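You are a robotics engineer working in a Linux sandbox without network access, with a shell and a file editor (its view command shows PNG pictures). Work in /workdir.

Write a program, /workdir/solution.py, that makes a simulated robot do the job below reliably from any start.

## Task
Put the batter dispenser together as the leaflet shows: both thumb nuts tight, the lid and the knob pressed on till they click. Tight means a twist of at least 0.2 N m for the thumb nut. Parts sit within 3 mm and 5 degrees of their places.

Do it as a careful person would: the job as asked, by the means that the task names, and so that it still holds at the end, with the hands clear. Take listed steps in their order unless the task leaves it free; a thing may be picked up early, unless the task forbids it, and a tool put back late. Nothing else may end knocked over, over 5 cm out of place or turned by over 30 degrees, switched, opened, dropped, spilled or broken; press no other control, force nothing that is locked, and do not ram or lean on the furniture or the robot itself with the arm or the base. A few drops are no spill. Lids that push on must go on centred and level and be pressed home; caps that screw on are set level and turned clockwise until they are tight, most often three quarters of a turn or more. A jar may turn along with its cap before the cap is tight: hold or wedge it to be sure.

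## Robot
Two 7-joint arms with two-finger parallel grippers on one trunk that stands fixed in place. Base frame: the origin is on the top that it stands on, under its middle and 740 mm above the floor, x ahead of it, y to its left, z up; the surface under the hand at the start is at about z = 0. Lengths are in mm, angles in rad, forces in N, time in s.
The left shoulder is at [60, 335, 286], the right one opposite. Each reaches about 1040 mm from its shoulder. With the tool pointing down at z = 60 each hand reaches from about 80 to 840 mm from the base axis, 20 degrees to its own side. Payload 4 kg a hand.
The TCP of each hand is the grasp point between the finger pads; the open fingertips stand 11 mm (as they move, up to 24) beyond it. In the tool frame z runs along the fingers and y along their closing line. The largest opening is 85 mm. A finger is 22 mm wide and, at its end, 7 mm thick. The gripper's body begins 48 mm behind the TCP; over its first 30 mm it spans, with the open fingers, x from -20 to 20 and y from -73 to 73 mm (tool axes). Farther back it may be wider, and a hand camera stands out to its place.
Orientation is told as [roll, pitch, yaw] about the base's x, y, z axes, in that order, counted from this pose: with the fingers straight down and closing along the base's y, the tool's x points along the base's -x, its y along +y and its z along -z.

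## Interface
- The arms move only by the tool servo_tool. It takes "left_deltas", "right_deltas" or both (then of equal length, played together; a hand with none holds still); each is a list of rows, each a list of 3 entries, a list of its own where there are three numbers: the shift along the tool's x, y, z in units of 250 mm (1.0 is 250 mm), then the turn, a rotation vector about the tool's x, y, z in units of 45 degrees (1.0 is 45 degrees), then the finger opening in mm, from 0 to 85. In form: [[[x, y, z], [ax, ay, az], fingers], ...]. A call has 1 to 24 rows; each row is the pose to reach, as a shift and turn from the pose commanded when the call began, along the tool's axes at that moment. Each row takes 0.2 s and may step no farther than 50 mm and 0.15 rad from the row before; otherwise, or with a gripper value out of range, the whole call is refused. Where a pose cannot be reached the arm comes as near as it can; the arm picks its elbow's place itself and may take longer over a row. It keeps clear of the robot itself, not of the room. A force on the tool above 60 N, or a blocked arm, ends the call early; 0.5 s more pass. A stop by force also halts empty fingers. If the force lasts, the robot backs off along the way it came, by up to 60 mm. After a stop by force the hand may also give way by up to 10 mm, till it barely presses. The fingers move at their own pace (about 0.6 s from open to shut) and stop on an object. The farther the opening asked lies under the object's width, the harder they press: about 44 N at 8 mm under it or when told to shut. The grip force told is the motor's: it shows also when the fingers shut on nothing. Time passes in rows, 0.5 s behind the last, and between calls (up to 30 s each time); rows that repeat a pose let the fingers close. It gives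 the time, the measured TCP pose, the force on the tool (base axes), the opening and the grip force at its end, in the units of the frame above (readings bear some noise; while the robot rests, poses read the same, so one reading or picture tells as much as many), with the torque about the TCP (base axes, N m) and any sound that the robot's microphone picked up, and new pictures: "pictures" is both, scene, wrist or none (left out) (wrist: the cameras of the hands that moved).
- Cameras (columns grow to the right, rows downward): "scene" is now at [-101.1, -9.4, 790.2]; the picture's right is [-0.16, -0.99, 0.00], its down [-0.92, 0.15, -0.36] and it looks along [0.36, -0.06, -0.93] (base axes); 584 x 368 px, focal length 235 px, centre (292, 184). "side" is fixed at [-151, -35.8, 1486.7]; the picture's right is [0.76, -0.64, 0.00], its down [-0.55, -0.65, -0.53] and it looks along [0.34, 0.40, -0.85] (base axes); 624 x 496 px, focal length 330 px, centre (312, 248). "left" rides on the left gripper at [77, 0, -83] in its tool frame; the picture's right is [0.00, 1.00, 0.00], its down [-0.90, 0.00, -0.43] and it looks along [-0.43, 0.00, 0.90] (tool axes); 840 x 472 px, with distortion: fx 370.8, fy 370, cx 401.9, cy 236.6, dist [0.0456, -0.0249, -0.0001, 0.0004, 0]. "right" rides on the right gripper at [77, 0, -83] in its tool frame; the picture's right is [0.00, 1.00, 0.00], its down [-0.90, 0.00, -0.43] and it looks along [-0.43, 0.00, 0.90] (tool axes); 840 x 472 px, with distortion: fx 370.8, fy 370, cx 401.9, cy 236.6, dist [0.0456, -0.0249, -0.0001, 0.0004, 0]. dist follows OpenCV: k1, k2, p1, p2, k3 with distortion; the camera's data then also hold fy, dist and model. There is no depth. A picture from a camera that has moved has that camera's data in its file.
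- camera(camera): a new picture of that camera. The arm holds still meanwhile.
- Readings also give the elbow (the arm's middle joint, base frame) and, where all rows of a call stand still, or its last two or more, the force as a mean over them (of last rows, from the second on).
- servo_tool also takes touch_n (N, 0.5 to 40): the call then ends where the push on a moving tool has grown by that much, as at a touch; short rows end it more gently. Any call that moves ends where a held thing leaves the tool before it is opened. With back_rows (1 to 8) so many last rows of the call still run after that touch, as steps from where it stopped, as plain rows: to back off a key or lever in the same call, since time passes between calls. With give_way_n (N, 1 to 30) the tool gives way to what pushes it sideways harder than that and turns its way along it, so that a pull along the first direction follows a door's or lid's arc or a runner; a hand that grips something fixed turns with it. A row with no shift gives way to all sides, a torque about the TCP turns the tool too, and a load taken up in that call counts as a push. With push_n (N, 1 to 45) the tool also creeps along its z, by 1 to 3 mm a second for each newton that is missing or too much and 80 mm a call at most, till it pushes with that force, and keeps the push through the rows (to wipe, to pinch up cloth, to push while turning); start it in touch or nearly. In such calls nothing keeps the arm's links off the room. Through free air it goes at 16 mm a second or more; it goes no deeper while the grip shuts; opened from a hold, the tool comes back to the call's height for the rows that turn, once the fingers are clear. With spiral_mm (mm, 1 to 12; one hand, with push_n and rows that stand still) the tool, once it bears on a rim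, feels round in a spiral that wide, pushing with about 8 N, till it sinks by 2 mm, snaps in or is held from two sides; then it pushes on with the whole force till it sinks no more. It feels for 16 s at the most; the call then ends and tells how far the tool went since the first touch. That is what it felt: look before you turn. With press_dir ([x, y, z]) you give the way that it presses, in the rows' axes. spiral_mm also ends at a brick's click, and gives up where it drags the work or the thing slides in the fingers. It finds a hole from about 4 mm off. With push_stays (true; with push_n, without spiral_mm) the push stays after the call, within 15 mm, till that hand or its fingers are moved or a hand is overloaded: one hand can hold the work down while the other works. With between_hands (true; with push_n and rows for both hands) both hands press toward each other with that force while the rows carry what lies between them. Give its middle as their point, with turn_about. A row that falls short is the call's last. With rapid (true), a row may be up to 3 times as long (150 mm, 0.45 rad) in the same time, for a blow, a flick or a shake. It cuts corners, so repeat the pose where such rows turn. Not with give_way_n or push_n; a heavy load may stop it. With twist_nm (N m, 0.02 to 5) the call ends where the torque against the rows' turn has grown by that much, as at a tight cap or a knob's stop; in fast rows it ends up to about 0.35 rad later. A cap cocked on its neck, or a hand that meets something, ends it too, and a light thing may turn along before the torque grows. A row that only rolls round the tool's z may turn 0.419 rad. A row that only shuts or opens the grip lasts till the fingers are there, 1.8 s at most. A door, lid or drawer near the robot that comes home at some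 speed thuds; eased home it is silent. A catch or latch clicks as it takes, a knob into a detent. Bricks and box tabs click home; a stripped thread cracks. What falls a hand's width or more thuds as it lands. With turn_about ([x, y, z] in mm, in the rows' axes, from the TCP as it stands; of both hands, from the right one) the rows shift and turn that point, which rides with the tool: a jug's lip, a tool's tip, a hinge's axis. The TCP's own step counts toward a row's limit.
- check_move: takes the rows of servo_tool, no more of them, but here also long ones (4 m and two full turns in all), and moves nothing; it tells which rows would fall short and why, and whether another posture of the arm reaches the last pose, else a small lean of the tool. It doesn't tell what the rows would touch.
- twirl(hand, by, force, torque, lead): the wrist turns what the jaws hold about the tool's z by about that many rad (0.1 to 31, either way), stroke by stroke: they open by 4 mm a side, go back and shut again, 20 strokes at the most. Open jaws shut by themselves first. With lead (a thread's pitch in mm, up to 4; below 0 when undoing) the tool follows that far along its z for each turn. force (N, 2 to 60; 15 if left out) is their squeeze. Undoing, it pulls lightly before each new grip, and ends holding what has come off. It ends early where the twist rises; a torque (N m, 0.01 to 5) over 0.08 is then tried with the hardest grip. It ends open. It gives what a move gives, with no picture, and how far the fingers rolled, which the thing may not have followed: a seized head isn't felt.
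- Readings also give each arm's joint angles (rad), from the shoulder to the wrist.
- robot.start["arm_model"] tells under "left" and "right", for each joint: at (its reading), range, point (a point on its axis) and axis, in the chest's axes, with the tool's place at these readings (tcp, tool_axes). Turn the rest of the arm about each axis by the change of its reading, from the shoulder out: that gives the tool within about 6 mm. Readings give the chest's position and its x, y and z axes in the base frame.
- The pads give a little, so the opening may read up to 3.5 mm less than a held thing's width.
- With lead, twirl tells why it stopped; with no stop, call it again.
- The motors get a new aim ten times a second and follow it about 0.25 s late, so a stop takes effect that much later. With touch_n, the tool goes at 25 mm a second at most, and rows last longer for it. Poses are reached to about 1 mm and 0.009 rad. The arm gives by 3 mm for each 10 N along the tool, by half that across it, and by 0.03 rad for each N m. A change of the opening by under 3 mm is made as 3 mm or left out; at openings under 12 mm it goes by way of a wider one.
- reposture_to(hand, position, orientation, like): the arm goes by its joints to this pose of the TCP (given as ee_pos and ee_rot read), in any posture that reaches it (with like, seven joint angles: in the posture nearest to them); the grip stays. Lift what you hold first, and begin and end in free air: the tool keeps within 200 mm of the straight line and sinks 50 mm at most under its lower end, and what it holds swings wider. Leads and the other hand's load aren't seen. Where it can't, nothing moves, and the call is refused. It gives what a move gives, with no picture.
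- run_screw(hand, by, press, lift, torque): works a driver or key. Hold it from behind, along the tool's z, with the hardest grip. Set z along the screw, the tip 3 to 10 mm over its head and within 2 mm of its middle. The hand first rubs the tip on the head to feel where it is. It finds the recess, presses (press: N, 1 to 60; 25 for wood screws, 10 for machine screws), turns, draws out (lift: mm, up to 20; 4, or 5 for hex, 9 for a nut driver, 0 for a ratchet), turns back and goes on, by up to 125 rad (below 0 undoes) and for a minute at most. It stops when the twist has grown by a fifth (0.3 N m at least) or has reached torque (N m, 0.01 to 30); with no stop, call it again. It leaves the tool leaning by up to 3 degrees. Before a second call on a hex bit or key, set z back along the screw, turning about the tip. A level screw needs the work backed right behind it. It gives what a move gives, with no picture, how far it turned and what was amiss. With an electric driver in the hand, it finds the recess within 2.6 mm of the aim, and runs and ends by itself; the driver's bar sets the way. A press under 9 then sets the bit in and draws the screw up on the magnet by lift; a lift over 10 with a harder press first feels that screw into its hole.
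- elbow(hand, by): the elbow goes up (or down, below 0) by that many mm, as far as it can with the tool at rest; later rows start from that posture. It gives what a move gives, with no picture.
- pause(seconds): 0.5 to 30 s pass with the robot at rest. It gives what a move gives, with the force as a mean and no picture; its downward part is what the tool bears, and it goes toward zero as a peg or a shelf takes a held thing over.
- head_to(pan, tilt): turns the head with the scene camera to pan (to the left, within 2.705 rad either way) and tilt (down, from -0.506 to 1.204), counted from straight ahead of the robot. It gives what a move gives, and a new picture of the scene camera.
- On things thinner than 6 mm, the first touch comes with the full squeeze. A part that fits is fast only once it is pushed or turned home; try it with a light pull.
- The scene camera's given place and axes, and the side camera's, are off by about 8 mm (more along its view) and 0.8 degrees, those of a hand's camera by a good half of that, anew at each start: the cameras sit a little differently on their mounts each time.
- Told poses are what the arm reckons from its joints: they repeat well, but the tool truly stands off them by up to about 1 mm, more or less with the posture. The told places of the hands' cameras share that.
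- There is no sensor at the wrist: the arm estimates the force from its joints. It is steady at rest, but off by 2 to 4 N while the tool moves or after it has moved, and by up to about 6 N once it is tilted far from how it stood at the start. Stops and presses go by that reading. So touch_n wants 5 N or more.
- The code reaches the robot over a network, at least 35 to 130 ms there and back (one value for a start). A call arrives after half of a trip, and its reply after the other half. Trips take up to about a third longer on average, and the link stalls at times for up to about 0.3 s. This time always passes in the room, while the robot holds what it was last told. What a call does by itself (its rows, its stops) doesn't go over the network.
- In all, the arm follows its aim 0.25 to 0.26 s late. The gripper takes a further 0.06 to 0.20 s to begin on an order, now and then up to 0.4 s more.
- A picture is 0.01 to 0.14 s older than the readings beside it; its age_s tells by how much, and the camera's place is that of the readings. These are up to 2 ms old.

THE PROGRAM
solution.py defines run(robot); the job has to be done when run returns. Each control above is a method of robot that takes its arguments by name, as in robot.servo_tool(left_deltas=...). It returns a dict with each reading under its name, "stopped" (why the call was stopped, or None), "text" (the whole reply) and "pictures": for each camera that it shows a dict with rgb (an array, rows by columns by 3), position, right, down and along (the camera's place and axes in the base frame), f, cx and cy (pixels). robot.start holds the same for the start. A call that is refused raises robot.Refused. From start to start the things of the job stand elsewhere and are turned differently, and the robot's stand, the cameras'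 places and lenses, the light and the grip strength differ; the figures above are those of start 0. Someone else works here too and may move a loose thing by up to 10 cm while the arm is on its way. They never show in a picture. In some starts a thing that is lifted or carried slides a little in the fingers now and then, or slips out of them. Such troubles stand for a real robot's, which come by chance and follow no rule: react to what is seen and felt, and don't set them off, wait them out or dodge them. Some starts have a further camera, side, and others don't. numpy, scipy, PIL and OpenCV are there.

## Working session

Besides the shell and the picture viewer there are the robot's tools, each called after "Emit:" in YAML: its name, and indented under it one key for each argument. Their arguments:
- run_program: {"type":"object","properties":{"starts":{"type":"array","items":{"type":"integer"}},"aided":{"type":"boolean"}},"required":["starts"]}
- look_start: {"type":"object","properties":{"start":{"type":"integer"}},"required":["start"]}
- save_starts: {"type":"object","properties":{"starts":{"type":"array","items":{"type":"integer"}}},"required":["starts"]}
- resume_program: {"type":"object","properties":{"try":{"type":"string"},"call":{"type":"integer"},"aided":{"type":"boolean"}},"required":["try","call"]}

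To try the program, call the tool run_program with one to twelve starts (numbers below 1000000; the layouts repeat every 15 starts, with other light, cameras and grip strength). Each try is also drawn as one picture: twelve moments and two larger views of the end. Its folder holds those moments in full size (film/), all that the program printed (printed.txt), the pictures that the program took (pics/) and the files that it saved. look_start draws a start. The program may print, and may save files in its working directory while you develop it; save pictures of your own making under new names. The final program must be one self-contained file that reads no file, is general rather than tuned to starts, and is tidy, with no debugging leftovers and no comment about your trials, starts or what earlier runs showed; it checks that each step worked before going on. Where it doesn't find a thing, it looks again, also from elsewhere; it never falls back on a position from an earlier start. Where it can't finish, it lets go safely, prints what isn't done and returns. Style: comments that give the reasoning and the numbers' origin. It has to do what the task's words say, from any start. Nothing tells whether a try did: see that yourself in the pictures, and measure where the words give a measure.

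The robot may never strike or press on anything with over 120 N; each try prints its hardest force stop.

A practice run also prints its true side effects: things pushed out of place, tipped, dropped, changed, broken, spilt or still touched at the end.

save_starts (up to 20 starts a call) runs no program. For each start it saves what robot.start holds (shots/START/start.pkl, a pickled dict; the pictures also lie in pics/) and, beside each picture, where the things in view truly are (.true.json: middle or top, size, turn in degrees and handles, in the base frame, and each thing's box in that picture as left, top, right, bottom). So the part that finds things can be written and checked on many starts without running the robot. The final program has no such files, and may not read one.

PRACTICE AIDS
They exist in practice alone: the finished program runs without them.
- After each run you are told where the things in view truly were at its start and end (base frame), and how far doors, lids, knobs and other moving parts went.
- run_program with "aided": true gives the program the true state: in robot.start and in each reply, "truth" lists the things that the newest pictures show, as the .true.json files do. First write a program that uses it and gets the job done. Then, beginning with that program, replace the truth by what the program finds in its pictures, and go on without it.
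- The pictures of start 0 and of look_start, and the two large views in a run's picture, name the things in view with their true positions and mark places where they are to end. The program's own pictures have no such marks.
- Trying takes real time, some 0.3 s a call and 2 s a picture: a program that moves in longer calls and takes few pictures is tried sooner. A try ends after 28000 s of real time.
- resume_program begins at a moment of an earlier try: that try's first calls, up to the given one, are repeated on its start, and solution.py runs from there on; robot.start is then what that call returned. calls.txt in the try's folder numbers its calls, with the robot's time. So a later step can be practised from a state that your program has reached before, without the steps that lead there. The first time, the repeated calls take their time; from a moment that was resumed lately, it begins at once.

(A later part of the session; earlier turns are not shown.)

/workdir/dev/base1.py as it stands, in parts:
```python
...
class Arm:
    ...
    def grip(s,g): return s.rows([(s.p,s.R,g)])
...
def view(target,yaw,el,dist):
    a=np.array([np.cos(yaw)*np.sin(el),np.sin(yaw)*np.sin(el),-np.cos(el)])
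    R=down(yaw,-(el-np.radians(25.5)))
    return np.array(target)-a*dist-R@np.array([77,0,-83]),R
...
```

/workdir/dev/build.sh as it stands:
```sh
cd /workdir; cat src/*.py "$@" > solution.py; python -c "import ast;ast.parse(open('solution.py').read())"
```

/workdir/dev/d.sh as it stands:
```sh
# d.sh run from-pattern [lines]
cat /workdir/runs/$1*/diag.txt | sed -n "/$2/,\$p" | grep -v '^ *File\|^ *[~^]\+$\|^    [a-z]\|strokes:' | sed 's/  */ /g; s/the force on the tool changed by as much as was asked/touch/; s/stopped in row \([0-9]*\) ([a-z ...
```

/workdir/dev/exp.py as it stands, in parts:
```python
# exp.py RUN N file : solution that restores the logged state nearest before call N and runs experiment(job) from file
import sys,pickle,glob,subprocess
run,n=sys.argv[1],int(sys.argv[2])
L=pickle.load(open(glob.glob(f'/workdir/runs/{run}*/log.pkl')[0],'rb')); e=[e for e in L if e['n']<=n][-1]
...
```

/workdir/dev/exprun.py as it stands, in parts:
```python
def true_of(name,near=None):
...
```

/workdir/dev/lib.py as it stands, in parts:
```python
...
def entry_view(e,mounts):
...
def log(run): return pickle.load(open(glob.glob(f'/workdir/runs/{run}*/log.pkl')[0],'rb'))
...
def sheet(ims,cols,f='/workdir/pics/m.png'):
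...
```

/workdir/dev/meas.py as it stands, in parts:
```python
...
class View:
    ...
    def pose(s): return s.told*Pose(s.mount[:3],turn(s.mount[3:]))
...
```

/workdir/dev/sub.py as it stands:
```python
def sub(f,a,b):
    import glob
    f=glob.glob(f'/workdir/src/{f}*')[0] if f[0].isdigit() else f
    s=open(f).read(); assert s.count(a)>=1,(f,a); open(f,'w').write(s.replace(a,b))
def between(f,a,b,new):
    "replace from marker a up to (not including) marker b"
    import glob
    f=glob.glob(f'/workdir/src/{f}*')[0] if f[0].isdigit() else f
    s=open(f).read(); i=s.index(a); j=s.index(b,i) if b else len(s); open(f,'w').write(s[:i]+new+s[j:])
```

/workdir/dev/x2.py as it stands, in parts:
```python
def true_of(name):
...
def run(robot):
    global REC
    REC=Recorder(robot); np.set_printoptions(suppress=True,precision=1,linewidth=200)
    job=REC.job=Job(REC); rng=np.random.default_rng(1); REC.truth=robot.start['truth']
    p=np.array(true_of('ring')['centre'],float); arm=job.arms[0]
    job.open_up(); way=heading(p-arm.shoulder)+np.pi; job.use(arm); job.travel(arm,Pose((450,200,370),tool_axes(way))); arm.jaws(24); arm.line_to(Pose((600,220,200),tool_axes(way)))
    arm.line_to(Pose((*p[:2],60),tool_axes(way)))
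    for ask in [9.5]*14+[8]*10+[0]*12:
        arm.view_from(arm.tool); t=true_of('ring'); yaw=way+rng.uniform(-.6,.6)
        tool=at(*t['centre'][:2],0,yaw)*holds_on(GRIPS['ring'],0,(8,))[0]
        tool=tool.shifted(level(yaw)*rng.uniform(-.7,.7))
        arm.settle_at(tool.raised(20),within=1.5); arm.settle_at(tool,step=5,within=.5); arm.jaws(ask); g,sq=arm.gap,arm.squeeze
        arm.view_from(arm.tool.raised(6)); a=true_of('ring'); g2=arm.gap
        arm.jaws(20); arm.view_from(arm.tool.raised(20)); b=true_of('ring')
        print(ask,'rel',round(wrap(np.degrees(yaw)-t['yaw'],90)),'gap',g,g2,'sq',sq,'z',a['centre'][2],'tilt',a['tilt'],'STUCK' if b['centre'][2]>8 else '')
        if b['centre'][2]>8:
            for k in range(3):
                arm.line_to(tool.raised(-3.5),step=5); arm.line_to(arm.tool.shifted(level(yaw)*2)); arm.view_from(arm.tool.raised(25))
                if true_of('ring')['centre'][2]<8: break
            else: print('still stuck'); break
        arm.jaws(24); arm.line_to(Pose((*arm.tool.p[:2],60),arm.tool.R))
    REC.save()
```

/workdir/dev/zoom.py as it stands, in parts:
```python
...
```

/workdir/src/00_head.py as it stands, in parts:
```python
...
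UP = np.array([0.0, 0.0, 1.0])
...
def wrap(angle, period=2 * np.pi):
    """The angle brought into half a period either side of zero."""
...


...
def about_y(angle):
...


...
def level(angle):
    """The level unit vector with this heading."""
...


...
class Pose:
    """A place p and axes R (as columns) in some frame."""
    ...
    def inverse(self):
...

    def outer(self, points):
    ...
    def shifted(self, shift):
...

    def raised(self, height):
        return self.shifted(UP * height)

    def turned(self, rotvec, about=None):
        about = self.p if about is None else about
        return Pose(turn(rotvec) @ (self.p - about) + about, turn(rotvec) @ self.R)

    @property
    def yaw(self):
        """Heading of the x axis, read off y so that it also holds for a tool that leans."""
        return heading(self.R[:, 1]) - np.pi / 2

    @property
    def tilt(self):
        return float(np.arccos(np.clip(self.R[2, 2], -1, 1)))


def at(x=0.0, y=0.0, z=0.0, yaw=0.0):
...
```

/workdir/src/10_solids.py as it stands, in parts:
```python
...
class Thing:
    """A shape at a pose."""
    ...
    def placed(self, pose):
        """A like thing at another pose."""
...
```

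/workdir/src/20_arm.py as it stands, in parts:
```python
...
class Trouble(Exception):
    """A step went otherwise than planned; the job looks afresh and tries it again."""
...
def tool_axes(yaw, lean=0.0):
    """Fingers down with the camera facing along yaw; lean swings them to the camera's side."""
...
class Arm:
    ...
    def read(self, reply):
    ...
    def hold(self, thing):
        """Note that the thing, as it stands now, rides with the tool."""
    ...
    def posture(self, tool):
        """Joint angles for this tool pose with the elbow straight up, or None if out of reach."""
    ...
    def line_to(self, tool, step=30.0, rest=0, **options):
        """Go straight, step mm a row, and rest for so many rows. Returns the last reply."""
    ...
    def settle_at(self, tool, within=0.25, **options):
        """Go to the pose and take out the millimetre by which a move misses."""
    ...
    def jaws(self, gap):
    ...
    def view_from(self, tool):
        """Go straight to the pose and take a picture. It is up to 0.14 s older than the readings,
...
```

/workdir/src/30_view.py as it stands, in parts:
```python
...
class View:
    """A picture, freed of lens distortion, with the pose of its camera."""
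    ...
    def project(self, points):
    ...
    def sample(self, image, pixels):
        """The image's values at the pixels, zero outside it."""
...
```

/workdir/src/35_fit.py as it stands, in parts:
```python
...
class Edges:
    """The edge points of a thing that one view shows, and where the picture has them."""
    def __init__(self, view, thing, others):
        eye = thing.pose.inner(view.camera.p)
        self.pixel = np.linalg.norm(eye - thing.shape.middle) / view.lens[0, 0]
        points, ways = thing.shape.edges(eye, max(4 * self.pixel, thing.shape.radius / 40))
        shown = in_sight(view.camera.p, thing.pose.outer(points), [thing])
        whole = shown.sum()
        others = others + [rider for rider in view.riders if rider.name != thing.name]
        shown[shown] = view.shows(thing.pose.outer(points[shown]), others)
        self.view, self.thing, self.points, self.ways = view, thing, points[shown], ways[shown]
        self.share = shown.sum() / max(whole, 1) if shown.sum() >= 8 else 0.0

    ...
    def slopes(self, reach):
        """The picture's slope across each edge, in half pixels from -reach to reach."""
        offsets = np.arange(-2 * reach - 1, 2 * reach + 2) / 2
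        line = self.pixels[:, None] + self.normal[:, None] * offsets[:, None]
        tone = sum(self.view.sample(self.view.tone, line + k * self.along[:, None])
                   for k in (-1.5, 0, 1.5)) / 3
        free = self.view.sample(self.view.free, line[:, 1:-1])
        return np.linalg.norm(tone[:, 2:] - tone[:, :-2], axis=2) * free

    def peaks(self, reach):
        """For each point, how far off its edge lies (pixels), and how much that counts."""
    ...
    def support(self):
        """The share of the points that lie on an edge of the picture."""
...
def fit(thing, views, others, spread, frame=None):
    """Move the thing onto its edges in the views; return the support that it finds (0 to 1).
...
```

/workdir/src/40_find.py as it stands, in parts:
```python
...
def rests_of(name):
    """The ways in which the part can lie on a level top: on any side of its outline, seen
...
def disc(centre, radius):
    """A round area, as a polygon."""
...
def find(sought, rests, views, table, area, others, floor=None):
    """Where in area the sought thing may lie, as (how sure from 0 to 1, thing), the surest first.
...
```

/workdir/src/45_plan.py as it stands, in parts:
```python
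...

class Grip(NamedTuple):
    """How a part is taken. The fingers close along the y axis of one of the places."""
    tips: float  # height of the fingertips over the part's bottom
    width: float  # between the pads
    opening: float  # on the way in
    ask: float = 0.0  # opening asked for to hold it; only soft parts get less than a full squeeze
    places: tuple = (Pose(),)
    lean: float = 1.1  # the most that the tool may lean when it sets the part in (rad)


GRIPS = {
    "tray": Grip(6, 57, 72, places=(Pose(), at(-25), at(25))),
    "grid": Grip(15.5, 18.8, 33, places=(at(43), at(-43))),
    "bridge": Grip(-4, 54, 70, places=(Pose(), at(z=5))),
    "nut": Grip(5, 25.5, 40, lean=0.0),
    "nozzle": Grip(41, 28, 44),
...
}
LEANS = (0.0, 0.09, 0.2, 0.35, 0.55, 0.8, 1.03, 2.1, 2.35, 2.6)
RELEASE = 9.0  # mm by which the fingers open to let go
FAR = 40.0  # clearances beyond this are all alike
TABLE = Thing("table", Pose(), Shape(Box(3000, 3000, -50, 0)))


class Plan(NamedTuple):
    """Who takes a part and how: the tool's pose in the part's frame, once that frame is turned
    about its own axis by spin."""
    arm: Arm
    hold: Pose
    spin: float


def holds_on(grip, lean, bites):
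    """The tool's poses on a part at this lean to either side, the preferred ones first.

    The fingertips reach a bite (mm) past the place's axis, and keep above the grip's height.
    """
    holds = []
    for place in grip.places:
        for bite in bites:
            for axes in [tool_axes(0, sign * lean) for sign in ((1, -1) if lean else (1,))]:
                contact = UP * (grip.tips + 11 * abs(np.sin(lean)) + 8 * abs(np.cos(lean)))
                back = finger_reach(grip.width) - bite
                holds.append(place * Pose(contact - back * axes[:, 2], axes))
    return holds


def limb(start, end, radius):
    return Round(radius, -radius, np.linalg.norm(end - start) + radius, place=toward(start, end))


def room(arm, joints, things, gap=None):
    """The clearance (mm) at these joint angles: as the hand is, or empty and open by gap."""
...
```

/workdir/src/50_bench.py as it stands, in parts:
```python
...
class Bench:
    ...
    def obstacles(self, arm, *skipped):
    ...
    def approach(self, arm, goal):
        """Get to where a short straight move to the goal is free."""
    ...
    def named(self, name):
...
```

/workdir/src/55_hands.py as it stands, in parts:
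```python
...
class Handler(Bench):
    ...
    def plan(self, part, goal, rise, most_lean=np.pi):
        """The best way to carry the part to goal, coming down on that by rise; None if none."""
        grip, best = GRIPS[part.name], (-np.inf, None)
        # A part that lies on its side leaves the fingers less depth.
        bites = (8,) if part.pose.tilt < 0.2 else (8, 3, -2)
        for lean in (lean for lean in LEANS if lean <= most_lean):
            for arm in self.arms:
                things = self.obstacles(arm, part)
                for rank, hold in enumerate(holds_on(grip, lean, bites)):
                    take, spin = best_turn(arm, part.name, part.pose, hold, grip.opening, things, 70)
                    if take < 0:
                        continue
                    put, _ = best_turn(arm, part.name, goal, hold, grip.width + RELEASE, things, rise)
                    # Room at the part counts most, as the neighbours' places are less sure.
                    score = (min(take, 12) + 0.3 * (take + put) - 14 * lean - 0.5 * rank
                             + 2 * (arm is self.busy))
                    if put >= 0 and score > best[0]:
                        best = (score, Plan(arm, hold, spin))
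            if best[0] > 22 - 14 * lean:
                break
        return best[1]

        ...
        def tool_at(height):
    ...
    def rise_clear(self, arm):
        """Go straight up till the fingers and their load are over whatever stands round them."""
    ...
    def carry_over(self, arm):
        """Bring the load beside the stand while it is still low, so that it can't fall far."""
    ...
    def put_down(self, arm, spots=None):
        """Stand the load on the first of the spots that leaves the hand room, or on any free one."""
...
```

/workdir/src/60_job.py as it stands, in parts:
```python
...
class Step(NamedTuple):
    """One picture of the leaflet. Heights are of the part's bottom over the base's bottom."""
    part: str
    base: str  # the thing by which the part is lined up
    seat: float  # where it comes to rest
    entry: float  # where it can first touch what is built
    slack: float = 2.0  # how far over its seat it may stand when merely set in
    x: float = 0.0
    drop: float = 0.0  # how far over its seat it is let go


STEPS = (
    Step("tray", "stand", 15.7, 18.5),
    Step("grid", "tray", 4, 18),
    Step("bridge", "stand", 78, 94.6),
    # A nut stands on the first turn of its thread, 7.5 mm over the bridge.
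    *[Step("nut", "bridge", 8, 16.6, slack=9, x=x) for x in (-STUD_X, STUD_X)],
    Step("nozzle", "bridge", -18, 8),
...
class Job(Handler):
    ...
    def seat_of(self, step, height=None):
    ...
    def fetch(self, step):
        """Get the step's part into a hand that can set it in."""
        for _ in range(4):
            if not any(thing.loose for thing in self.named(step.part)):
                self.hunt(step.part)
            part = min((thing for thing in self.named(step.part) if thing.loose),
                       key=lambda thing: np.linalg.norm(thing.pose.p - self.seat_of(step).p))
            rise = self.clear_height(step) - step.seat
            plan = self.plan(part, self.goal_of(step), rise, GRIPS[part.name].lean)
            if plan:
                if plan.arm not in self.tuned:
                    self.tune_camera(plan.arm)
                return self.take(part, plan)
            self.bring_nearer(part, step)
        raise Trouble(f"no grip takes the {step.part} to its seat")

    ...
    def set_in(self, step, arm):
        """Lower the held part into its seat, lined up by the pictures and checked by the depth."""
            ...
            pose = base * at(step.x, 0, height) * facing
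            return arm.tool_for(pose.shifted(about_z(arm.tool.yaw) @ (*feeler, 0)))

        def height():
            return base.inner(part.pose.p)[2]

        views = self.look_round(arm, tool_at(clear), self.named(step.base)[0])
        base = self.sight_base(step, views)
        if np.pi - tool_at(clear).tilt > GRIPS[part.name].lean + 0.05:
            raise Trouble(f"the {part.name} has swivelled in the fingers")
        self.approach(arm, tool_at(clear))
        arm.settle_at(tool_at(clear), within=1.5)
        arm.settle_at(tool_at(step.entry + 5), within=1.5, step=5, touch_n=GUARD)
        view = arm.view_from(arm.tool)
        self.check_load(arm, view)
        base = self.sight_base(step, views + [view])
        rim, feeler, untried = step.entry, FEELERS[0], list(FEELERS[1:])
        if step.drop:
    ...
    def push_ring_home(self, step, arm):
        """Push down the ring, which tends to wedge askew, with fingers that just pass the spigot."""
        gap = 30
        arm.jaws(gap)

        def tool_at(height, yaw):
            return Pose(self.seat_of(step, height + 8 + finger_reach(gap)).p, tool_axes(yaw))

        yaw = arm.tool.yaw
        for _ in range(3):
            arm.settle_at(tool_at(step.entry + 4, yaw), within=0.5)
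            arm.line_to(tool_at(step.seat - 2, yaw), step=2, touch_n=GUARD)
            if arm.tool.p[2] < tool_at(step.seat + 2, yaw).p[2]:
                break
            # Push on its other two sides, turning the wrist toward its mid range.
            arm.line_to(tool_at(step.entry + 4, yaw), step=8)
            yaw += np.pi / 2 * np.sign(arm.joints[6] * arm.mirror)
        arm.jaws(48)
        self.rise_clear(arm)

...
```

Emit:
run_program:
  starts: [102]
  aided: true

```text
start 102: the program ran to its end; ended at 393 s after 344 calls; force stops 0; side effects: bd seal is still touched; picture: runs/035_start102/film.png
truly, at the start (base frame, mm): dispenser stand middle [433.0, 101.0, 48.0], turned -34.0 degrees; drip tray middle [257.0, 294.0, 9.0], turned 66.0 degrees; drip grid middle [596.0, 182.0, 14.0], turned -17.0 degrees; bridge plate middle [607.0, 410.0, 18.0], turned 36.0 degrees; nozzle middle [294.0, -197.0, 30.0], turned 70.0 degrees; seal ring middle [758.0, 323.0, 4.0], turned -87.0 degrees; hopper middle [215.0, 31.0, 50.0], turned 127.0 degrees; strainer middle [66.0, -115.0, 14.0], turned 171.0 degrees; valve rod middle [316.0, -55.0, 72.0], turned 47.0 degrees; spring middle [374.0, -128.0, 16.0], turned -28.0 degrees; thumb nut middle [320.0, 47.0, 9.0], turned 120.0 degrees; thumb nut middle [476.0, 293.0, 9.0], turned 124.0 degrees; hopper lid middle [147.0, 161.0, 17.0], turned 145.0 degrees; lift knob middle [630.0, 311.0, 14.0], turned -159.0 degrees; drying block middle [286.0, -88.0, 15.0], turned 47.0 degrees; leaflet middle [425.0, 539.0, 133.0], turned 47.0 degrees
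truly, at the end (base frame, mm): dispenser stand middle [433.0, 101.0, 48.0], turned -34.0 degrees; drip tray middle [257.0, 294.0, 9.0], turned 66.0 degrees; drip grid middle [596.0, 182.0, 14.0], turned -17.0 degrees; bridge plate middle [607.0, 410.0, 18.0], turned 36.0 degrees; nozzle middle [294.0, -197.0, 30.0], turned 70.0 degrees; seal ring middle [739.0, 321.0, 26.0], turned -67.0 degrees; hopper middle [215.0, 31.0, 50.0], turned 127.0 degrees; strainer middle [66.0, -115.0, 14.0], turned 171.0 degrees; valve rod middle [316.0, -55.0, 72.0], turned 47.0 degrees; spring middle [374.0, -128.0, 16.0], turned -28.0 degrees; thumb nut middle [320.0, 47.0, 9.0], turned 120.0 degrees; thumb nut middle [476.0, 293.0, 9.0], turned 124.0 degrees; hopper lid middle [147.0, 161.0, 17.0], turned 145.0 degrees; lift knob middle [630.0, 311.0, 14.0], turned -159.0 degrees; wooden rest middle [607.0, 410.0, 7.0], turned 36.0 degrees; leaflet middle [425.0, 539.0, 133.0], turned 47.0 degrees
9.5 rel -3 gap 10.8 10.8 sq 11.1 z 11.0 tilt 0 
9.5 rel -31 gap 11.2 11.2 sq 4.1 z 10.0 tilt 0 
9.5 rel -21 gap 10.8 10.8 sq 11.0 z 10.0 tilt 0 
9.5 rel 14 gap 10.0 10.0 sq 2.7 z 11.0 tilt 1 STUCK
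9.5 rel -1 gap 11.2 11.2 sq 11.2 z 11.0 tilt 0 
9.5 rel 13 gap 10.4 10.4 sq 2.2 z 10.0 tilt 0 
9.5 rel -18 gap 10.4 10.4 sq 2.1 z 10.0 tilt 1 
9.5 rel -18 gap 10.4 10.4 sq 1.0 z 10.0 tilt 0 
9.5 rel -30 gap 11.2 11.2 sq 4.0 z 11.0 tilt 0 
9.5 rel -26 gap 11.2 11.2 sq 11.1 z 10.0 tilt 0 
9.5 rel 13 gap 10.4 10.4 sq 1.8 z 10.0 tilt 0 STUCK
9.5 rel -3 gap 11.2 11.2 sq 10.8 z 10.0 tilt 0 
9.5 rel 28 gap 11.2 11.2 sq 3.5 z 10.0 tilt 0 
9.5 rel -4 gap 11.2 11.2 sq 10.6 z 10.0 tilt 0 
8 rel -28 gap 11.2 11.2 sq 9.0 z 11.0 tilt 0 
8 rel 0 gap 11.2 11.2 sq 7.6 z 11.0 tilt 1 
8 rel 7 gap 10.8 10.8 sq 7.1 z 10.0 tilt 1 
8 rel 6 gap 11.2 11.2 sq 12.1 z 10.0 tilt 0 
8 rel -34 gap 10.8 10.8 sq 7.3 z 11.0 tilt 2 
8 rel -11 gap 10.4 10.4 sq 12.3 z 10.0 tilt 0 
8 rel 1 gap 11.2 11.2 sq 11.6 z 12.0 tilt 0 
8 rel -4 gap 11.2 11.2 sq 7.8 z 11.0 tilt 1 
8 rel 15 gap 9.6 9.6 sq 4.8 z 11.0 tilt 0 STUCK
8 rel -9 gap 10.4 10.4 sq 6.6 z 11.0 tilt 0 
0 rel -37 gap 10.4 10.4 sq 22.7 z 10.0 tilt 0 
0 rel -4 gap 10.8 10.8 sq 23.1 z 11.0 tilt 1 
0 rel -41 gap 10.4 10.4 sq 22.2 z 11.0 tilt 0 
0 rel -44 gap 9.6 9.6 sq 22.9 z 11.0 tilt 0 STUCK
still stuck
```

```bash
cd /workdir && ls runs/030_start3/ck_* && grep "== step" runs/030_start3/diag.txt && cat > dev/x1.py <<'EOF'
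GRIPS['ring']=Grip(1.5,42,56,ask=39,lean=0.1)
def experiment(job):
    step=STEPS[6]._replace(drop=22.5); rng=np.random.default_rng(2); home=job.named('ring')[0].pose
    job.fetch(step); arm=job.busy; ring=arm.load
    def peek():
        arm.view_from(arm.tool); return true_of('ring')
    job.rise_clear(arm); job.carry_over(arm); job.set_in(step,arm); seat=job.seat_of(step); yaw0=arm.tool.yaw; hold=arm.carry.inverse()
    for k in range(14):
        a=peek(); g=(arm.gap,arm.squeeze); arm.load=None; arm.jaws(51); b=peek(); job.rise_clear(arm)
        n=REC.n; job.push_ring_home(step,arm); c=peek()
        print(k,g,'held',np.array(a[0])-seat.p,a[2],'open',b[0][2],b[2],'pushed',c[0][2],c[2],'calls',REC.n-n)
        if c[0][2]>101: break
        # take it off again, and regrip it on the bridge's level at another turn
        yaw=yaw0+rng.uniform(-.5,.5); arm.jaws(56); tool=at(*seat.p,yaw)*hold
        arm.settle_at(tool.raised(35),within=2); arm.settle_at(tool.raised(1),step=5,within=.5); arm.jaws(40.6); arm.line_to(tool.raised(40),step=3); d=peek()
        if d[0][2]<130 or true_of('nozzle')[0][2]>92: print('retrieve failed',d,true_of('nozzle')); break
        spot=at(*(home.p[:2]),0,yaw); ring.pose=at(*d[0][:2],d[0][2]-4,yaw); arm.hold(ring)
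        job.put_down(arm); ring.pose=at(*ring.pose.p)
        job.fetch(step); job.rise_clear(arm); job.set_in(step,arm)
        arm.line_to(arm.tool.shifted((*rng.uniform(-.8,.8,2),0)))
EOF
python dev/exp.py 030_start3 148 dev/x1.py 2>&1 | tail -1
```

```text
runs/030_start3/ck_110.pkl
runs/030_start3/ck_143.pkl
runs/030_start3/ck_182.pkl
runs/030_start3/ck_207.pkl
runs/030_start3/ck_239.pkl
runs/030_start3/ck_264.pkl
runs/030_start3/ck_291.pkl
runs/030_start3/ck_346.pkl
runs/030_start3/ck_66.pkl
== step 2 bridge call 66 t 144 real 83
== step 5 nozzle call 110 t 233 real 124
== step 6 ring call 143 t 286 real 154
== step 7 hopper call 182 t 340 real 182
== step 8 strainer call 207 t 376 real 205
== step 9 rod call 239 t 424 real 233
== step 10 spring call 264 t 464 real 260
== step 11 lid call 291 t 506 real 288
== step 12 knob call 346 t 610 real 340
```

```bash
cd /workdir && python dev/exp.py 030_start3 143 dev/x1.py
```

```text
(no output)
```

Emit:
resume_program:
  try: "030_start3"
  call: 143
  aided: true

```text
start 3: the program ran to its end; ended at 305 s after 13 calls; force stops 0; side effects: none; picture: runs/036_start3/film.png
truly, at the start (base frame, mm): dispenser stand middle [403.0, 104.0, 48.0], turned -78.0 degrees; drip tray middle [663.0, 347.0, 9.0], turned 74.0 degrees; drip grid middle [677.0, 170.0, 14.0], turned -148.0 degrees; bridge plate middle [518.0, 401.0, 18.0], turned 36.0 degrees; nozzle middle [-37.0, -161.0, 30.0], turned -78.0 degrees; seal ring middle [771.0, 473.0, 4.0], turned 155.0 degrees; hopper middle [224.0, -27.0, 50.0], turned 151.0 degrees; strainer middle [147.0, -234.0, 14.0], turned -49.0 degrees; valve rod middle [348.0, -88.0, 72.0], turned 47.0 degrees; spring middle [147.0, -76.0, 16.0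], turned 54.0 degrees; thumb nut middle [546.0, 164.0, 9.0], turned -159.0 degrees; thumb nut middle [781.0, 278.0, 9.0], turned 101.0 degrees; hopper lid middle [89.0, 95.0, 17.0], turned 61.0 degrees; lift knob middle [594.0, 267.0, 14.0], turned 12.0 degrees; leaflet middle [365.0, 506.0, 133.0], turned 38.0 degrees; drying block middle [317.0, -121.0, 15.0], turned 47.0 degrees
truly, at the end (base frame, mm): dispenser stand middle [403.0, 104.0, 48.0], turned -78.0 degrees; drip tray middle [663.0, 347.0, 9.0], turned 74.0 degrees; drip grid middle [677.0, 170.0, 14.0], turned -148.0 degrees; bridge plate middle [403.0, 103.0, 82.0], turned -77.0 degrees; nozzle middle [403.0, 103.0, 90.0], turned 84.0 degrees; seal ring middle [771.0, 472.0, 4.0], turned 153.0 degrees; hopper middle [224.0, -27.0, 50.0], turned 151.0 degrees; strainer middle [147.0, -234.0, 14.0], turned -49.0 degrees; valve rod middle [348.0, -88.0, 72.0], turned 47.0 degrees; spring middle [147.0, -76.0, 16.0], turned 54.0 degrees; thumb nut middle [546.0, 164.0, 9.0], turned -159.0 degrees; thumb nut middle [781.0, 278.0, 9.0], turned 101.0 degrees; hopper lid middle [89.0, 95.0, 17.0], turned 61.0 degrees; lift knob middle [594.0, 267.0, 14.0], turned 12.0 degrees; wooden rest middle [518.0, 401.0, 7.0], turned 36.0 degrees; leaflet middle [365.0, 506.0, 133.0], turned 38.0 degrees
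FAILED Slipped('it left the fingers')
real 9
```

```bash
cd /workdir && sh dev/d.sh 036 '.' 20
```

```text
 [149] confirm ring x2 sup 0.82/0.82 moved [0.1 -0.5 -0.2] [0 0 0] at [770.8 472.2 -0.2] err [-0.2 -0.8 -0.2]
 [150] take ring x1 sup 0.82 moved [-0.1 0.2 0 ] [0 0 0] at [770.8 472.4 -0.2] err [-0.2 -0.6 -0.2]
 [150] confirm ring x3 sup 0.81/0.81 moved [0 0.1 0 ] [0 0 0] at [770.8 472.3 -0.2] err [-0.2 -0.7 -0.2]
 [155] took ring left lean 5 gap 39.6
Traceback (most recent call last):
<run_path>.Slipped: it left the fingers
```

```bash
cd /workdir && python - <<'EOF'
exec(open('dev/sub.py').read())
between('dev/x2.py',"    for ask in [9.5]","        arm.settle_at(tool.raised(20)","""    for lean,ask in [(.55,0)]*16+[(.55,4)]*6+[(.35,0)]*8:
        arm.view_from(arm.tool); t=true_of('ring'); yaw=way+rng.uniform(-.3,.3)
        yaw+=wrap(np.radians(15+rng.uniform(-1,1)*rng.choice((4,15))+t['yaw'])-yaw,np.pi/6)
        tool=at(*t['centre'][:2],0,yaw)*Pose((0,14.4+3,0))*Pose((0,0,0),tool_axes(0,lean))
        corner=tool.R@(0,0,24)+min([tool.R@(s*11,0,0) for s in(-1,1)],key=lambda v:v[2]); mid=(5/np.tan(lean)-5*np.tan(lean))/2
        tool=tool.shifted(UP*3-corner+level(yaw)*(-mid+rng.uniform(-.7,.7)))
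""")
sub('dev/x2.py',"print(ask,","print(lean,ask,'shift',np.array(a['centre'][:2])-t['centre'][:2],")
sub('dev/x2.py',"arm.jaws(20)","arm.jaws(16)")
sub('dev/x2.py',"arm.jaws(24)","arm.jaws(18)")
EOF
python - <<'EOF'
exec(open('/workdir/dev/lib.py').read())
R=tool_axes(0,.55); print(R@(0,0,24),R@(11,0,0))
EOF
sh dev/build.sh dev/rec.py dev/x2.py
```

```text
[-12.54   0.   -20.46] [-9.38  0.    5.75]
```

```bash
cd /workdir && sed -i 's/(-mid+rng/(mid+rng/' dev/x2.py && sh dev/build.sh dev/rec.py dev/x2.py
```

```text
(no output)
```

Emit:
run_program:
  starts: [102]
  aided: true

```text
start 102: the program ran to its end; ended at 397 s after 349 calls; force stops 0; side effects: none; picture: runs/037_start102/film.png
truly, at the start (base frame, mm): dispenser stand middle [433.0, 101.0, 48.0], turned -34.0 degrees; drip tray middle [257.0, 294.0, 9.0], turned 66.0 degrees; drip grid middle [596.0, 182.0, 14.0], turned -17.0 degrees; bridge plate middle [607.0, 410.0, 18.0], turned 36.0 degrees; nozzle middle [294.0, -197.0, 30.0], turned 70.0 degrees; seal ring middle [758.0, 323.0, 4.0], turned -87.0 degrees; hopper middle [215.0, 31.0, 50.0], turned 127.0 degrees; strainer middle [66.0, -115.0, 14.0], turned 171.0 degrees; valve rod middle [316.0, -55.0, 72.0], turned 47.0 degrees; spring middle [374.0, -128.0, 16.0], turned -28.0 degrees; thumb nut middle [320.0, 47.0, 9.0], turned 120.0 degrees; thumb nut middle [476.0, 293.0, 9.0], turned 124.0 degrees; hopper lid middle [147.0, 161.0, 17.0], turned 145.0 degrees; lift knob middle [630.0, 311.0, 14.0], turned -159.0 degrees; drying block middle [286.0, -88.0, 15.0], turned 47.0 degrees; leaflet middle [425.0, 539.0, 133.0], turned 47.0 degrees
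truly, at the end (base frame, mm): dispenser stand middle [433.0, 101.0, 48.0], turned -34.0 degrees; drip tray middle [257.0, 294.0, 9.0], turned 66.0 degrees; drip grid middle [596.0, 182.0, 14.0], turned -17.0 degrees; bridge plate middle [607.0, 410.0, 18.0], turned 36.0 degrees; nozzle middle [294.0, -197.0, 30.0], turned 70.0 degrees; seal ring middle [712.0, 308.0, 4.0], turned 17.0 degrees; hopper middle [215.0, 31.0, 50.0], turned 127.0 degrees; strainer middle [66.0, -115.0, 14.0], turned 171.0 degrees; valve rod middle [316.0, -55.0, 72.0], turned 47.0 degrees; spring middle [374.0, -128.0, 16.0], turned -28.0 degrees; thumb nut middle [320.0, 47.0, 9.0], turned 120.0 degrees; thumb nut middle [476.0, 293.0, 9.0], turned 124.0 degrees; hopper lid middle [147.0, 161.0, 17.0], turned 145.0 degrees; lift knob middle [630.0, 311.0, 14.0], turned -159.0 degrees; wooden rest middle [607.0, 410.0, 7.0], turned 36.0 degrees; leaflet middle [425.0, 539.0, 133.0], turned 47.0 degrees
0.55 0 shift [-2.  1.] rel -11 gap 6.0 6.0 sq 21.8 z 10.0 tilt 1 
0.55 0 shift [-1.  0.] rel -16 gap 6.4 6.4 sq 22.3 z 11.0 tilt 2 
0.55 0 shift [-1.  1.] rel -15 gap 6.4 6.4 sq 22.5 z 11.0 tilt 2 
0.55 0 shift [0. 0.] rel -16 gap 6.4 6.4 sq 21.8 z 11.0 tilt 2 
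0.55 0 shift [-1.  1.] rel -16 gap 6.4 6.4 sq 21.8 z 11.0 tilt 2 
0.55 0 shift [-1.  0.] rel -17 gap 6.4 6.4 sq 22.2 z 11.0 tilt 1 
0.55 0 shift [0. 1.] rel -15 gap 6.4 6.4 sq 22.1 z 10.0 tilt 0 
0.55 0 shift [-1.  1.] rel -14 gap 6.4 6.4 sq 22.2 z 10.0 tilt 1 
0.55 0 shift [0. 0.] rel -41 gap 6.0 6.0 sq 21.9 z 10.0 tilt 0 
0.55 0 shift [-2.  0.] rel -7 gap 6.4 6.0 sq 21.6 z 9.0 tilt 1 
0.55 0 shift [0. 0.] rel 1 gap 7.2 7.2 sq 22.8 z 11.0 tilt 1 
0.55 0 shift [-2.  1.] rel -41 gap 6.4 6.4 sq 21.5 z 10.0 tilt 0 
0.55 0 shift [-1.  0.] rel -17 gap 6.4 6.4 sq 21.8 z 12.0 tilt 2 
0.55 0 shift [-1.  1.] rel -37 gap 6.4 6.4 sq 22.6 z 9.0 tilt 2 
0.55 0 shift [-1.  0.] rel -40 gap 6.0 6.0 sq 21.3 z 10.0 tilt 1 
0.55 0 shift [0. 1.] rel -24 gap 6.8 6.8 sq 23.3 z 11.0 tilt 1 
0.55 4 shift [-1.  1.] rel -34 gap 6.4 6.4 sq 20.5 z 10.0 tilt 1 
0.55 4 shift [-2.  0.] rel 30 gap 6.4 6.4 sq 21.0 z 10.0 tilt 0 
0.55 4 shift [-1.  0.] rel -35 gap 6.8 6.8 sq 21.6 z 10.0 tilt 1 
0.55 4 shift [-2.  0.] rel -43 gap 6.8 6.4 sq 20.7 z 11.0 tilt 1 
0.55 4 shift [-1.  1.] rel 15 gap 6.4 6.4 sq 4.5 z 10.0 tilt 0 
0.55 4 shift [-1.  1.] rel 31 gap 7.2 7.2 sq 20.6 z 11.0 tilt 2 
0.35 0 shift [-1.  0.] rel -42 gap 6.8 6.8 sq 22.6 z 10.0 tilt 1 
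0.35 0 shift [-2.  0.] rel 23 gap 6.8 6.8 sq 22.2 z 9.0 tilt 4 
0.35 0 shift [-1.  1.] rel 32 gap 7.2 7.2 sq 22.8 z 10.0 tilt 1 
0.35 0 shift [-2.  1.] rel 10 gap 7.2 7.2 sq 23.1 z 10.0 tilt 1 
0.35 0 shift [0. 0.] rel -18 gap 7.6 7.6 sq 22.9 z 11.0 tilt 1 
0.35 0 shift [-2.  1.] rel 12 gap 7.6 7.6 sq 22.8 z 11.0 tilt 2 
0.35 0 shift [-2.  0.] rel -8 gap 7.2 7.2 sq 22.6 z 9.0 tilt 1 
0.35 0 shift [-2.  0.] rel -11 gap 6.8 6.8 sq 22.5 z 10.0 tilt 0
```

```bash
cd /workdir && cat > /tmp/e1.py <<'EOF'
exec(open('/workdir/dev/sub.py').read())
between('45','class Grip(','RELEASE =','''LEANS = (0.0, 0.09, 0.2, 0.35, 0.55, 0.8, 1.03, 2.1, 2.35, 2.6)


class Grip(NamedTuple):
    """How a part is taken. The fingers close along the y axis of one of the places."""
    tips: float  # height of the fingertips over the part's bottom
    width: float  # between the pads
    opening: float  # on the way in
    ask: float = 0.0  # opening asked for to hold it; only soft parts get less than a full squeeze
    places: tuple = (Pose(),)
    leans: tuple = LEANS  # rad between the tool and the place's z axis


GRIPS = {
    "tray": Grip(6, 57, 72, places=(Pose(), at(-25), at(25))),
    "grid": Grip(15.5, 18.8, 33, places=(at(43), at(-43))),
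    "bridge": Grip(-4, 54, 70, places=(Pose(), at(z=5))),
    "nut": Grip(5, 25.5, 40),
    "nozzle": Grip(41, 28, 44),
    # The ring is taken by its wall, so that it stays round, and with just a corner of the
    # finger, 4.5 mm deep: the rubber would cling to the finger's whole width.
    "ring": Grip(0, 6.6, 20, leans=(0.0,),
                 places=tuple(Pose((-7.9 * side, y, 9.3), about_y(0.55 * side))
                              for side in (1, -1) for y in (17.5, -17.5))),
    "hopper": Grip(80, 5.3, 24, places=(at(y=41.6), at(y=-41.6))),
    "strainer": Grip(13, 18.7, 34),
    "rod": Grip(112, 7.3, 28),
    "spring": Grip(14, 14.7, 30, ask=11),
    "lid": Grip(14, 29.7, 46),
    "knob": Grip(12, 27.3, 42),
}
''')
sub('55','for lean in (lean for lean in LEANS if lean <= most_lean):','for lean in (lean for lean in grip.leans if lean <= most_lean):')
sub('60','''    drop: float = 0.0  # how far over its seat it is let go
''','''    drop: float = 0.0  # how far over its seat it is let go
    lean: float = 1.1  # the most that the tool may lean (rad)
''')
sub('60','slack=9, x=x)','slack=9, x=x, lean=0.0)')
sub('60','rise, GRIPS[part.name].lean)','rise, step.lean)')
sub('60','''        if np.pi - tool_at(clear).tilt > GRIPS[part.name].lean + 0.05:
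            raise Trouble(f"the {part.name} has swivelled in the fingers")''','''        if np.pi - tool_at(clear).tilt > step.lean + 0.05 or not has_room():
            raise Trouble(f"the {part.name} has swivelled in the fingers")''')
sub('60','''        def height():
''','''        def has_room():
            joints = arm.posture(tool_at(step.seat + step.drop))
            return room(arm, joints, self.obstacles(arm), GRIPS[part.name].width + RELEASE) > -3

        def height():
''')
sub('60','''        yaw = arm.tool.yaw
        for _ in range(3):
''','''        yaw = arm.tool.yaw
        self.approach(arm, tool_at(step.entry + 20, yaw))
        arm.line_to(tool_at(step.entry + 20, yaw))
        for _ in range(3):
''')
EOF
python /tmp/e1.py; python dev/zoom.py 032_start103 220 60 620 400 1.1 524 525 536 537 602 603 724 725
```

```text
(no output)
```

View /workdir/pics/m.png

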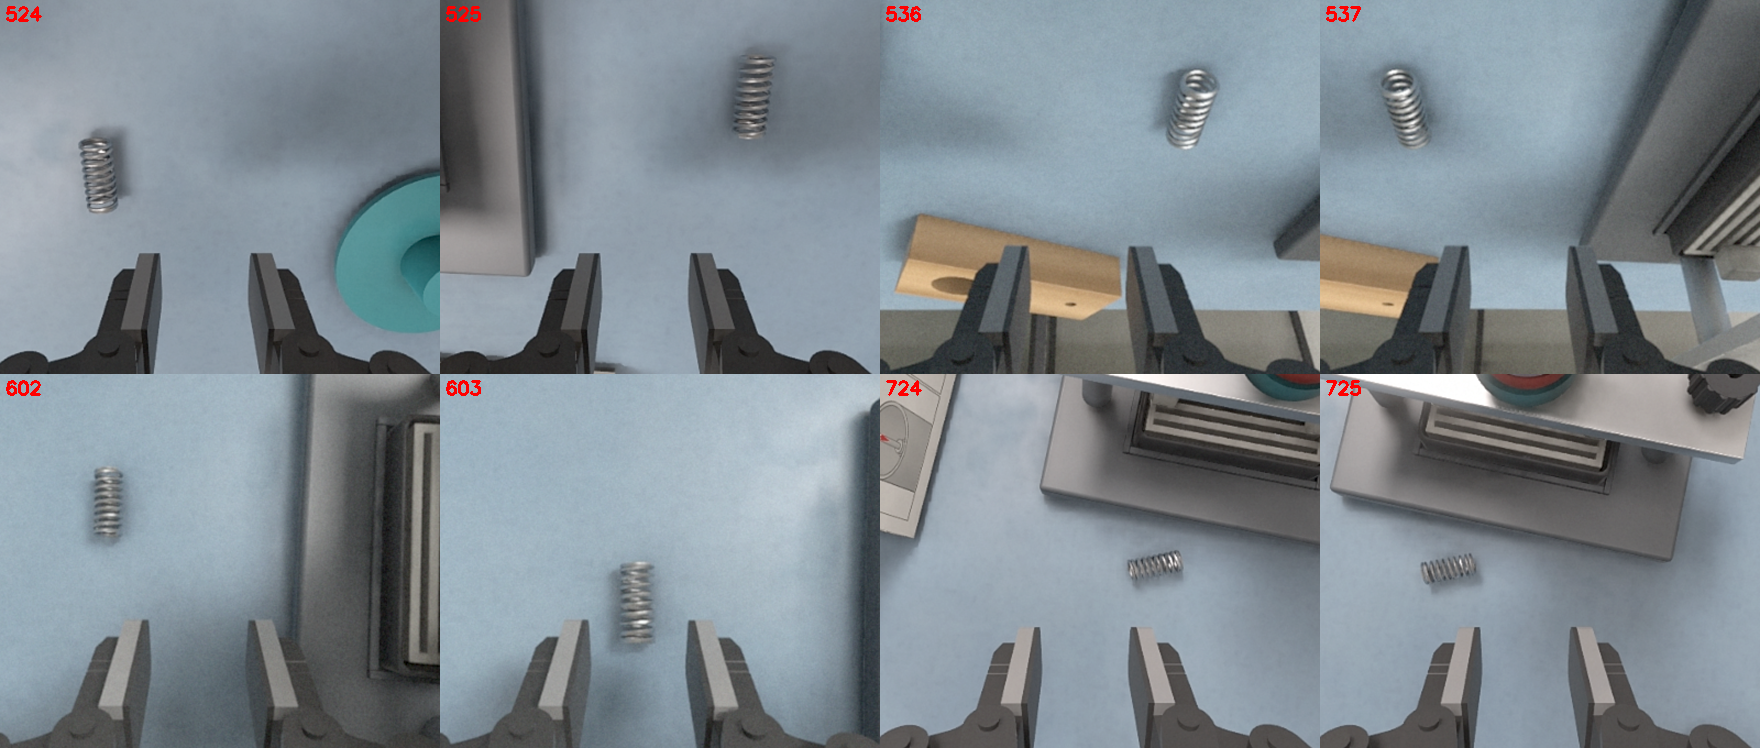

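```bash
cd /workdir && cat > /tmp/e1.py <<'EOF'
exec(open('/workdir/dev/sub.py').read())
sub('35','''        self.share = shown.sum()''','''        # The spring has an outline only once the 4 mm from coil to coil are filled in.
        self.tone = view.unstriped(int(2 / self.pixel)) if thing.name == "spring" else view.tone
        self.share = shown.sum()''')
sub('35','self.view.sample(self.view.tone, line','self.view.sample(self.tone, line')
sub('30','''    @property
    def camera(self):''','''    @lru_cache(maxsize=16)
    def unstriped(self, radius):
        """The picture with narrow stripes filled in: once with the light and once with the dark."""
        brush = cv2.getStructuringElement(cv2.MORPH_ELLIPSE, (2 * radius + 1,) * 2)
        ends = np.ascontiguousarray(self.tone[..., ::2])
        return np.dstack([cv2.morphologyEx(ends, way, brush) for way in (cv2.MORPH_CLOSE, cv2.MORPH_OPEN)])

    @property
    def camera(self):''')
EOF
cp -r src /tmp/src_before; python /tmp/e1.py; cat > /tmp/t.py <<'EOF'
exec(open('/workdir/dev/lib.py').read())
orig=View.unstriped
def case(run,ns):
    L=log(run); E=[e for e in L if e['n'] in ns]; st=E[-1]['state']; M={k:np.array(m) for k,m in st['mounts'].items()}
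    V=[entry_view(e,M) for e in E]; T=[Thing(n,Pose(p,R)) for n,p,R,l in st['things']]
    t=[t for e in E for t in e['truth'] if t['name']=='spring']
    return V,[x for x in T if x.name!='spring'],[x for x in T if x.name=='spring'],t[-1] if t else None,st
cases=[case('032_start103',n) for n in([508,509],[510],[524,525],[536,537],[601,602],[603],[668,669],[724,725])]
for mode in('plain',2,2.6):
    View.unstriped=(lambda s,r:s.tone) if mode=='plain' else (lambda s,r,m=mode:orig(s,int((r+.5)*m/2)))
    print(mode)
    for V,O,S,t,st in cases:
        c=np.array(t['centre']); out=[]
        F=find(Thing('spring'),rests_of('spring'),V,np.array(st['table']),disc(c,25),O)
        for s,x in F[:1]+[f for f in F if abs(f[1].pose.tilt-F[0][1].pose.tilt)>1 and abs(f[1].pose.tilt+F[0][1].pose.tilt-np.pi)>1][:1]: out.append('%.2f %s t%d'%(s,np.round(x.middle-c,1),np.degrees(x.pose.tilt)))
        x=F[0][1]; a=copy(x); s1=fit(a,V,O,(8,8,.7,0,0,.08)); b=copy(x); s2=fit(b,V,O,(8,8,8,.24,.24,.16))
        print(V[-1].entry['n'],t['tilt'],out,'| %.2f %s | %.2f %s'%(s1,np.round(a.middle-c,1),s2,np.round(b.middle-c,1)))
EOF
python /tmp/t.py
```

```text
plain
509 0 ['0.63 [ 0.5 -0.7  0. ] t0', '0.32 [-1.8  3.8 -8.9] t89'] | 0.63 [ 0.4 -0.7 -0.3] | 0.65 [ 0.5 -0.7 -0.3]
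510 0 ['0.67 [ 0.6 -1.   0. ] t180', '0.40 [-11.   11.8  -8.9] t89'] | 0.68 [ 0.4 -0.7 -0.4] | 0.57 [-2.   1.4 -6.5]
525 90 ['0.47 [-2.1  1.   0.1] t89', '0.36 [ 2.  -3.3  9. ] t180'] | 0.40 [-4.8  3.9 -0.2] | 0.44 [-1.1  3.  -7.5]
537 90 ['0.45 [2.4 0.1 0.1] t89', '0.16 [-9.1 15.   9. ] t180'] | 0.44 [-0.1  0.1  0.1] | 0.38 [ 5.2 -2.3 -4.9]
602 90 ['0.41 [ 1.2 -2.7  9. ] t180', '0.41 [-3.7  3.6  0.1] t89'] | 0.32 [-6.1 -2.   9.1] | 0.47 [-2.9 -2.2  3.8]
603 90 ['0.38 [-0.7 -1.9  0.1] t89', '0.36 [ 3.  -9.4  9. ] t180'] | 0.38 [-0.7 -1.9  0.2] | 0.50 [-2.1 -1.  -9.1]
669 90 ['0.46 [0.9 1.2 0.1] t89', '0.17 [-18.8  13.7   9. ] t180'] | 0.45 [0.  0.4 0.1] | 0.38 [ 5.4 -2.1 -4.9]
725 90 ['0.52 [-0.7 -1.7  9. ] t0', '0.42 [-4.3  0.6  0.1] t89'] | 0.49 [-3.  -0.   8.5] | 0.48 [-0.2 -0.8  7.3]
2
509 0 ['0.61 [ 0.4 -0.9  0. ] t180', '0.28 [ 1.2  6.5 -8.9] t89'] | 0.59 [ 0.4 -0.8 -0.3] | 0.61 [ 0.4 -1.  -0.5]
510 0 ['0.58 [ 0.7 -1.1  0. ] t0', '0.39 [-8.2 -4.9 -8.9] t89'] | 0.58 [ 0.6 -1.  -0.1] | 0.53 [-1.9  0.7 -5.9]
525 90 ['0.44 [-0.5 -0.1  0.1] t89', '0.25 [ 2. -3.  9.] t180'] | 0.46 [-0.7 -0.  -0.9] | 0.48 [-0.9  0.3 -1.8]
537 90 ['0.43 [0.7 2.3 0.1] t89', '0.15 [-6.6 12.6  9. ] t180'] | 0.42 [-0.2  0.4 -0.1] | 0.46 [ 4.8 -1.9 -4.9]
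602 90 ['0.44 [-0.4 -1.1  0.1] t89', '0.38 [-2.2  1.7  9. ] t180'] | 0.43 [-0.1 -0.5 -0.4] | 0.49 [-0.3  0.  -0.8]
603 90 ['0.41 [-0.6 -4.7  0.1] t89', '0.28 [-7.1  4.2  9. ] t180'] | 0.40 [-0.7 -4.8 -0.1] | 0.38 [-0.4 -4.7  3.1]
669 90 ['0.38 [0.7 1.5 0.1] t89', '0.14 [-7.9 16.   9. ] t180'] | 0.42 [ 0.1  0.4 -0.1] | 0.43 [ 5.4 -2.  -5.1]
725 90 ['0.45 [ 0.6 -2.8  9. ] t180', '0.43 [-0.6 -2.5  0.1] t89'] | 0.44 [ 3.7 -3.4  9.1] | 0.43 [-0.1 -0.7  8.4]
2.6
509 0 ['0.57 [ 0.4 -0.9  0. ] t180', '0.27 [ 1.2  6.7 -8.9] t89'] | 0.56 [ 0.4 -0.8 -0.4] | 0.57 [ 0.4 -1.4 -0.6]
510 0 ['0.57 [ 0.7 -1.1  0. ] t0', '0.39 [-8.3 -4.8 -8.9] t89'] | 0.58 [ 0.6 -1.  -0.1] | 0.53 [-2.6  1.4 -7.7]
525 90 ['0.45 [-0.5 -0.2  0.1] t89', '0.23 [ 2.4 -3.2  9. ] t180'] | 0.47 [-0.8 -0.1 -1. ] | 0.47 [-0.9  0.5 -2.4]
537 90 ['0.39 [0.7 1.5 0.1] t89', '0.15 [-6.2 12.5  9. ] t0'] | 0.40 [ 0.2 -0.1 -0.2] | 0.44 [ 5.5 -2.2 -5.5]
602 90 ['0.42 [-0.4 -1.1  0.1] t89', '0.33 [-1.  -0.7  9. ] t180'] | 0.37 [-0.1 -0.8  0. ] | 0.47 [ 0.4 -1.6  2. ]
603 90 ['0.37 [-0.6 -4.7  0.1] t89', '0.35 [-7.3  4.6  9. ] t180'] | 0.38 [-0.7 -4.7 -0. ] | 0.36 [-0.4 -4.7  2.6]
669 90 ['0.37 [0.8 1.4 0.1] t89', '0.13 [-18.6  15.2   9. ] t180'] | 0.39 [ 0.3  0.3 -0.3] | 0.44 [ 5.2 -2.  -5. ]
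725 90 ['0.43 [ 0.1 -2.4  9. ] t180', '0.42 [ 0.3 -3.6  0.1] t89'] | 0.33 [-1.3 -0.9  9.1] | 0.43 [-0.  -2.  17.3]
```

```bash
cd /workdir && cat >> /tmp/t.py <<'EOF'
EOF
python - <<'EOF'
src=open('/tmp/t.py').read().split("for mode in")[0]; exec(src)
ims=[]
for k in (0,2,3,5,7):
    V,O,S,t,st=cases[k]; c=np.array(t['centre'],float); v=V[-1]
    x=Thing('spring',Pose(c-UP*16)) if t['tilt']==0 else Thing('spring',rests_of('spring')[1])
    if t['tilt']:
        best=max(((Edges(v,y,O).support(),i,y) for i,y in enumerate([x.placed((at(yaw=a)*x.pose).shifted((c-at(yaw=a).outer(x.middle))*(1,1,0))) for a in np.arange(0,np.pi,.05)])))
        x=best[2]
    e=Edges(v,x,O); miss,w=e.peaks(2); u=v.project(c); print(v.entry['n'],e.pixel,len(w),w.mean(),v.grain)
    row=[]
    for im in (v.tone[...,::-1],np.dstack([e.tone[...,0]]*3),np.dstack([e.tone[...,2]]*3),v.tone[...,::-1]):
        im=np.clip((im**2-8)*1.2,0,255).astype(np.uint8); row.append(cv2.resize(cv2.getRectSubPix(im,(110,110),(float(u[0]),float(u[1]))),None,fx=3,fy=3,interpolation=cv2.INTER_CUBIC))
    for p,ww in zip(e.pixels,w): cv2.circle(row[3],tuple(((p-u+55)*3).astype(int).tolist()),2,(0,int(255*ww),int(255*(1-ww))),-1)
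    ims.append(np.vstack(row))
sheet(ims,5)
EOF
```

```text
509 0.5057446392589837 84 0.36869209744758197 0.04609336
525 0.48172991975833385 86 0.30551749538864553 0.0490383
537 0.463360365415482 90 0.33568991484124855 0.0900277
603 0.4444092666715083 68 0.2847200199051046 0.08288863
725 0.6874509512494533 61 0.4716788384808946 0.042090904
```

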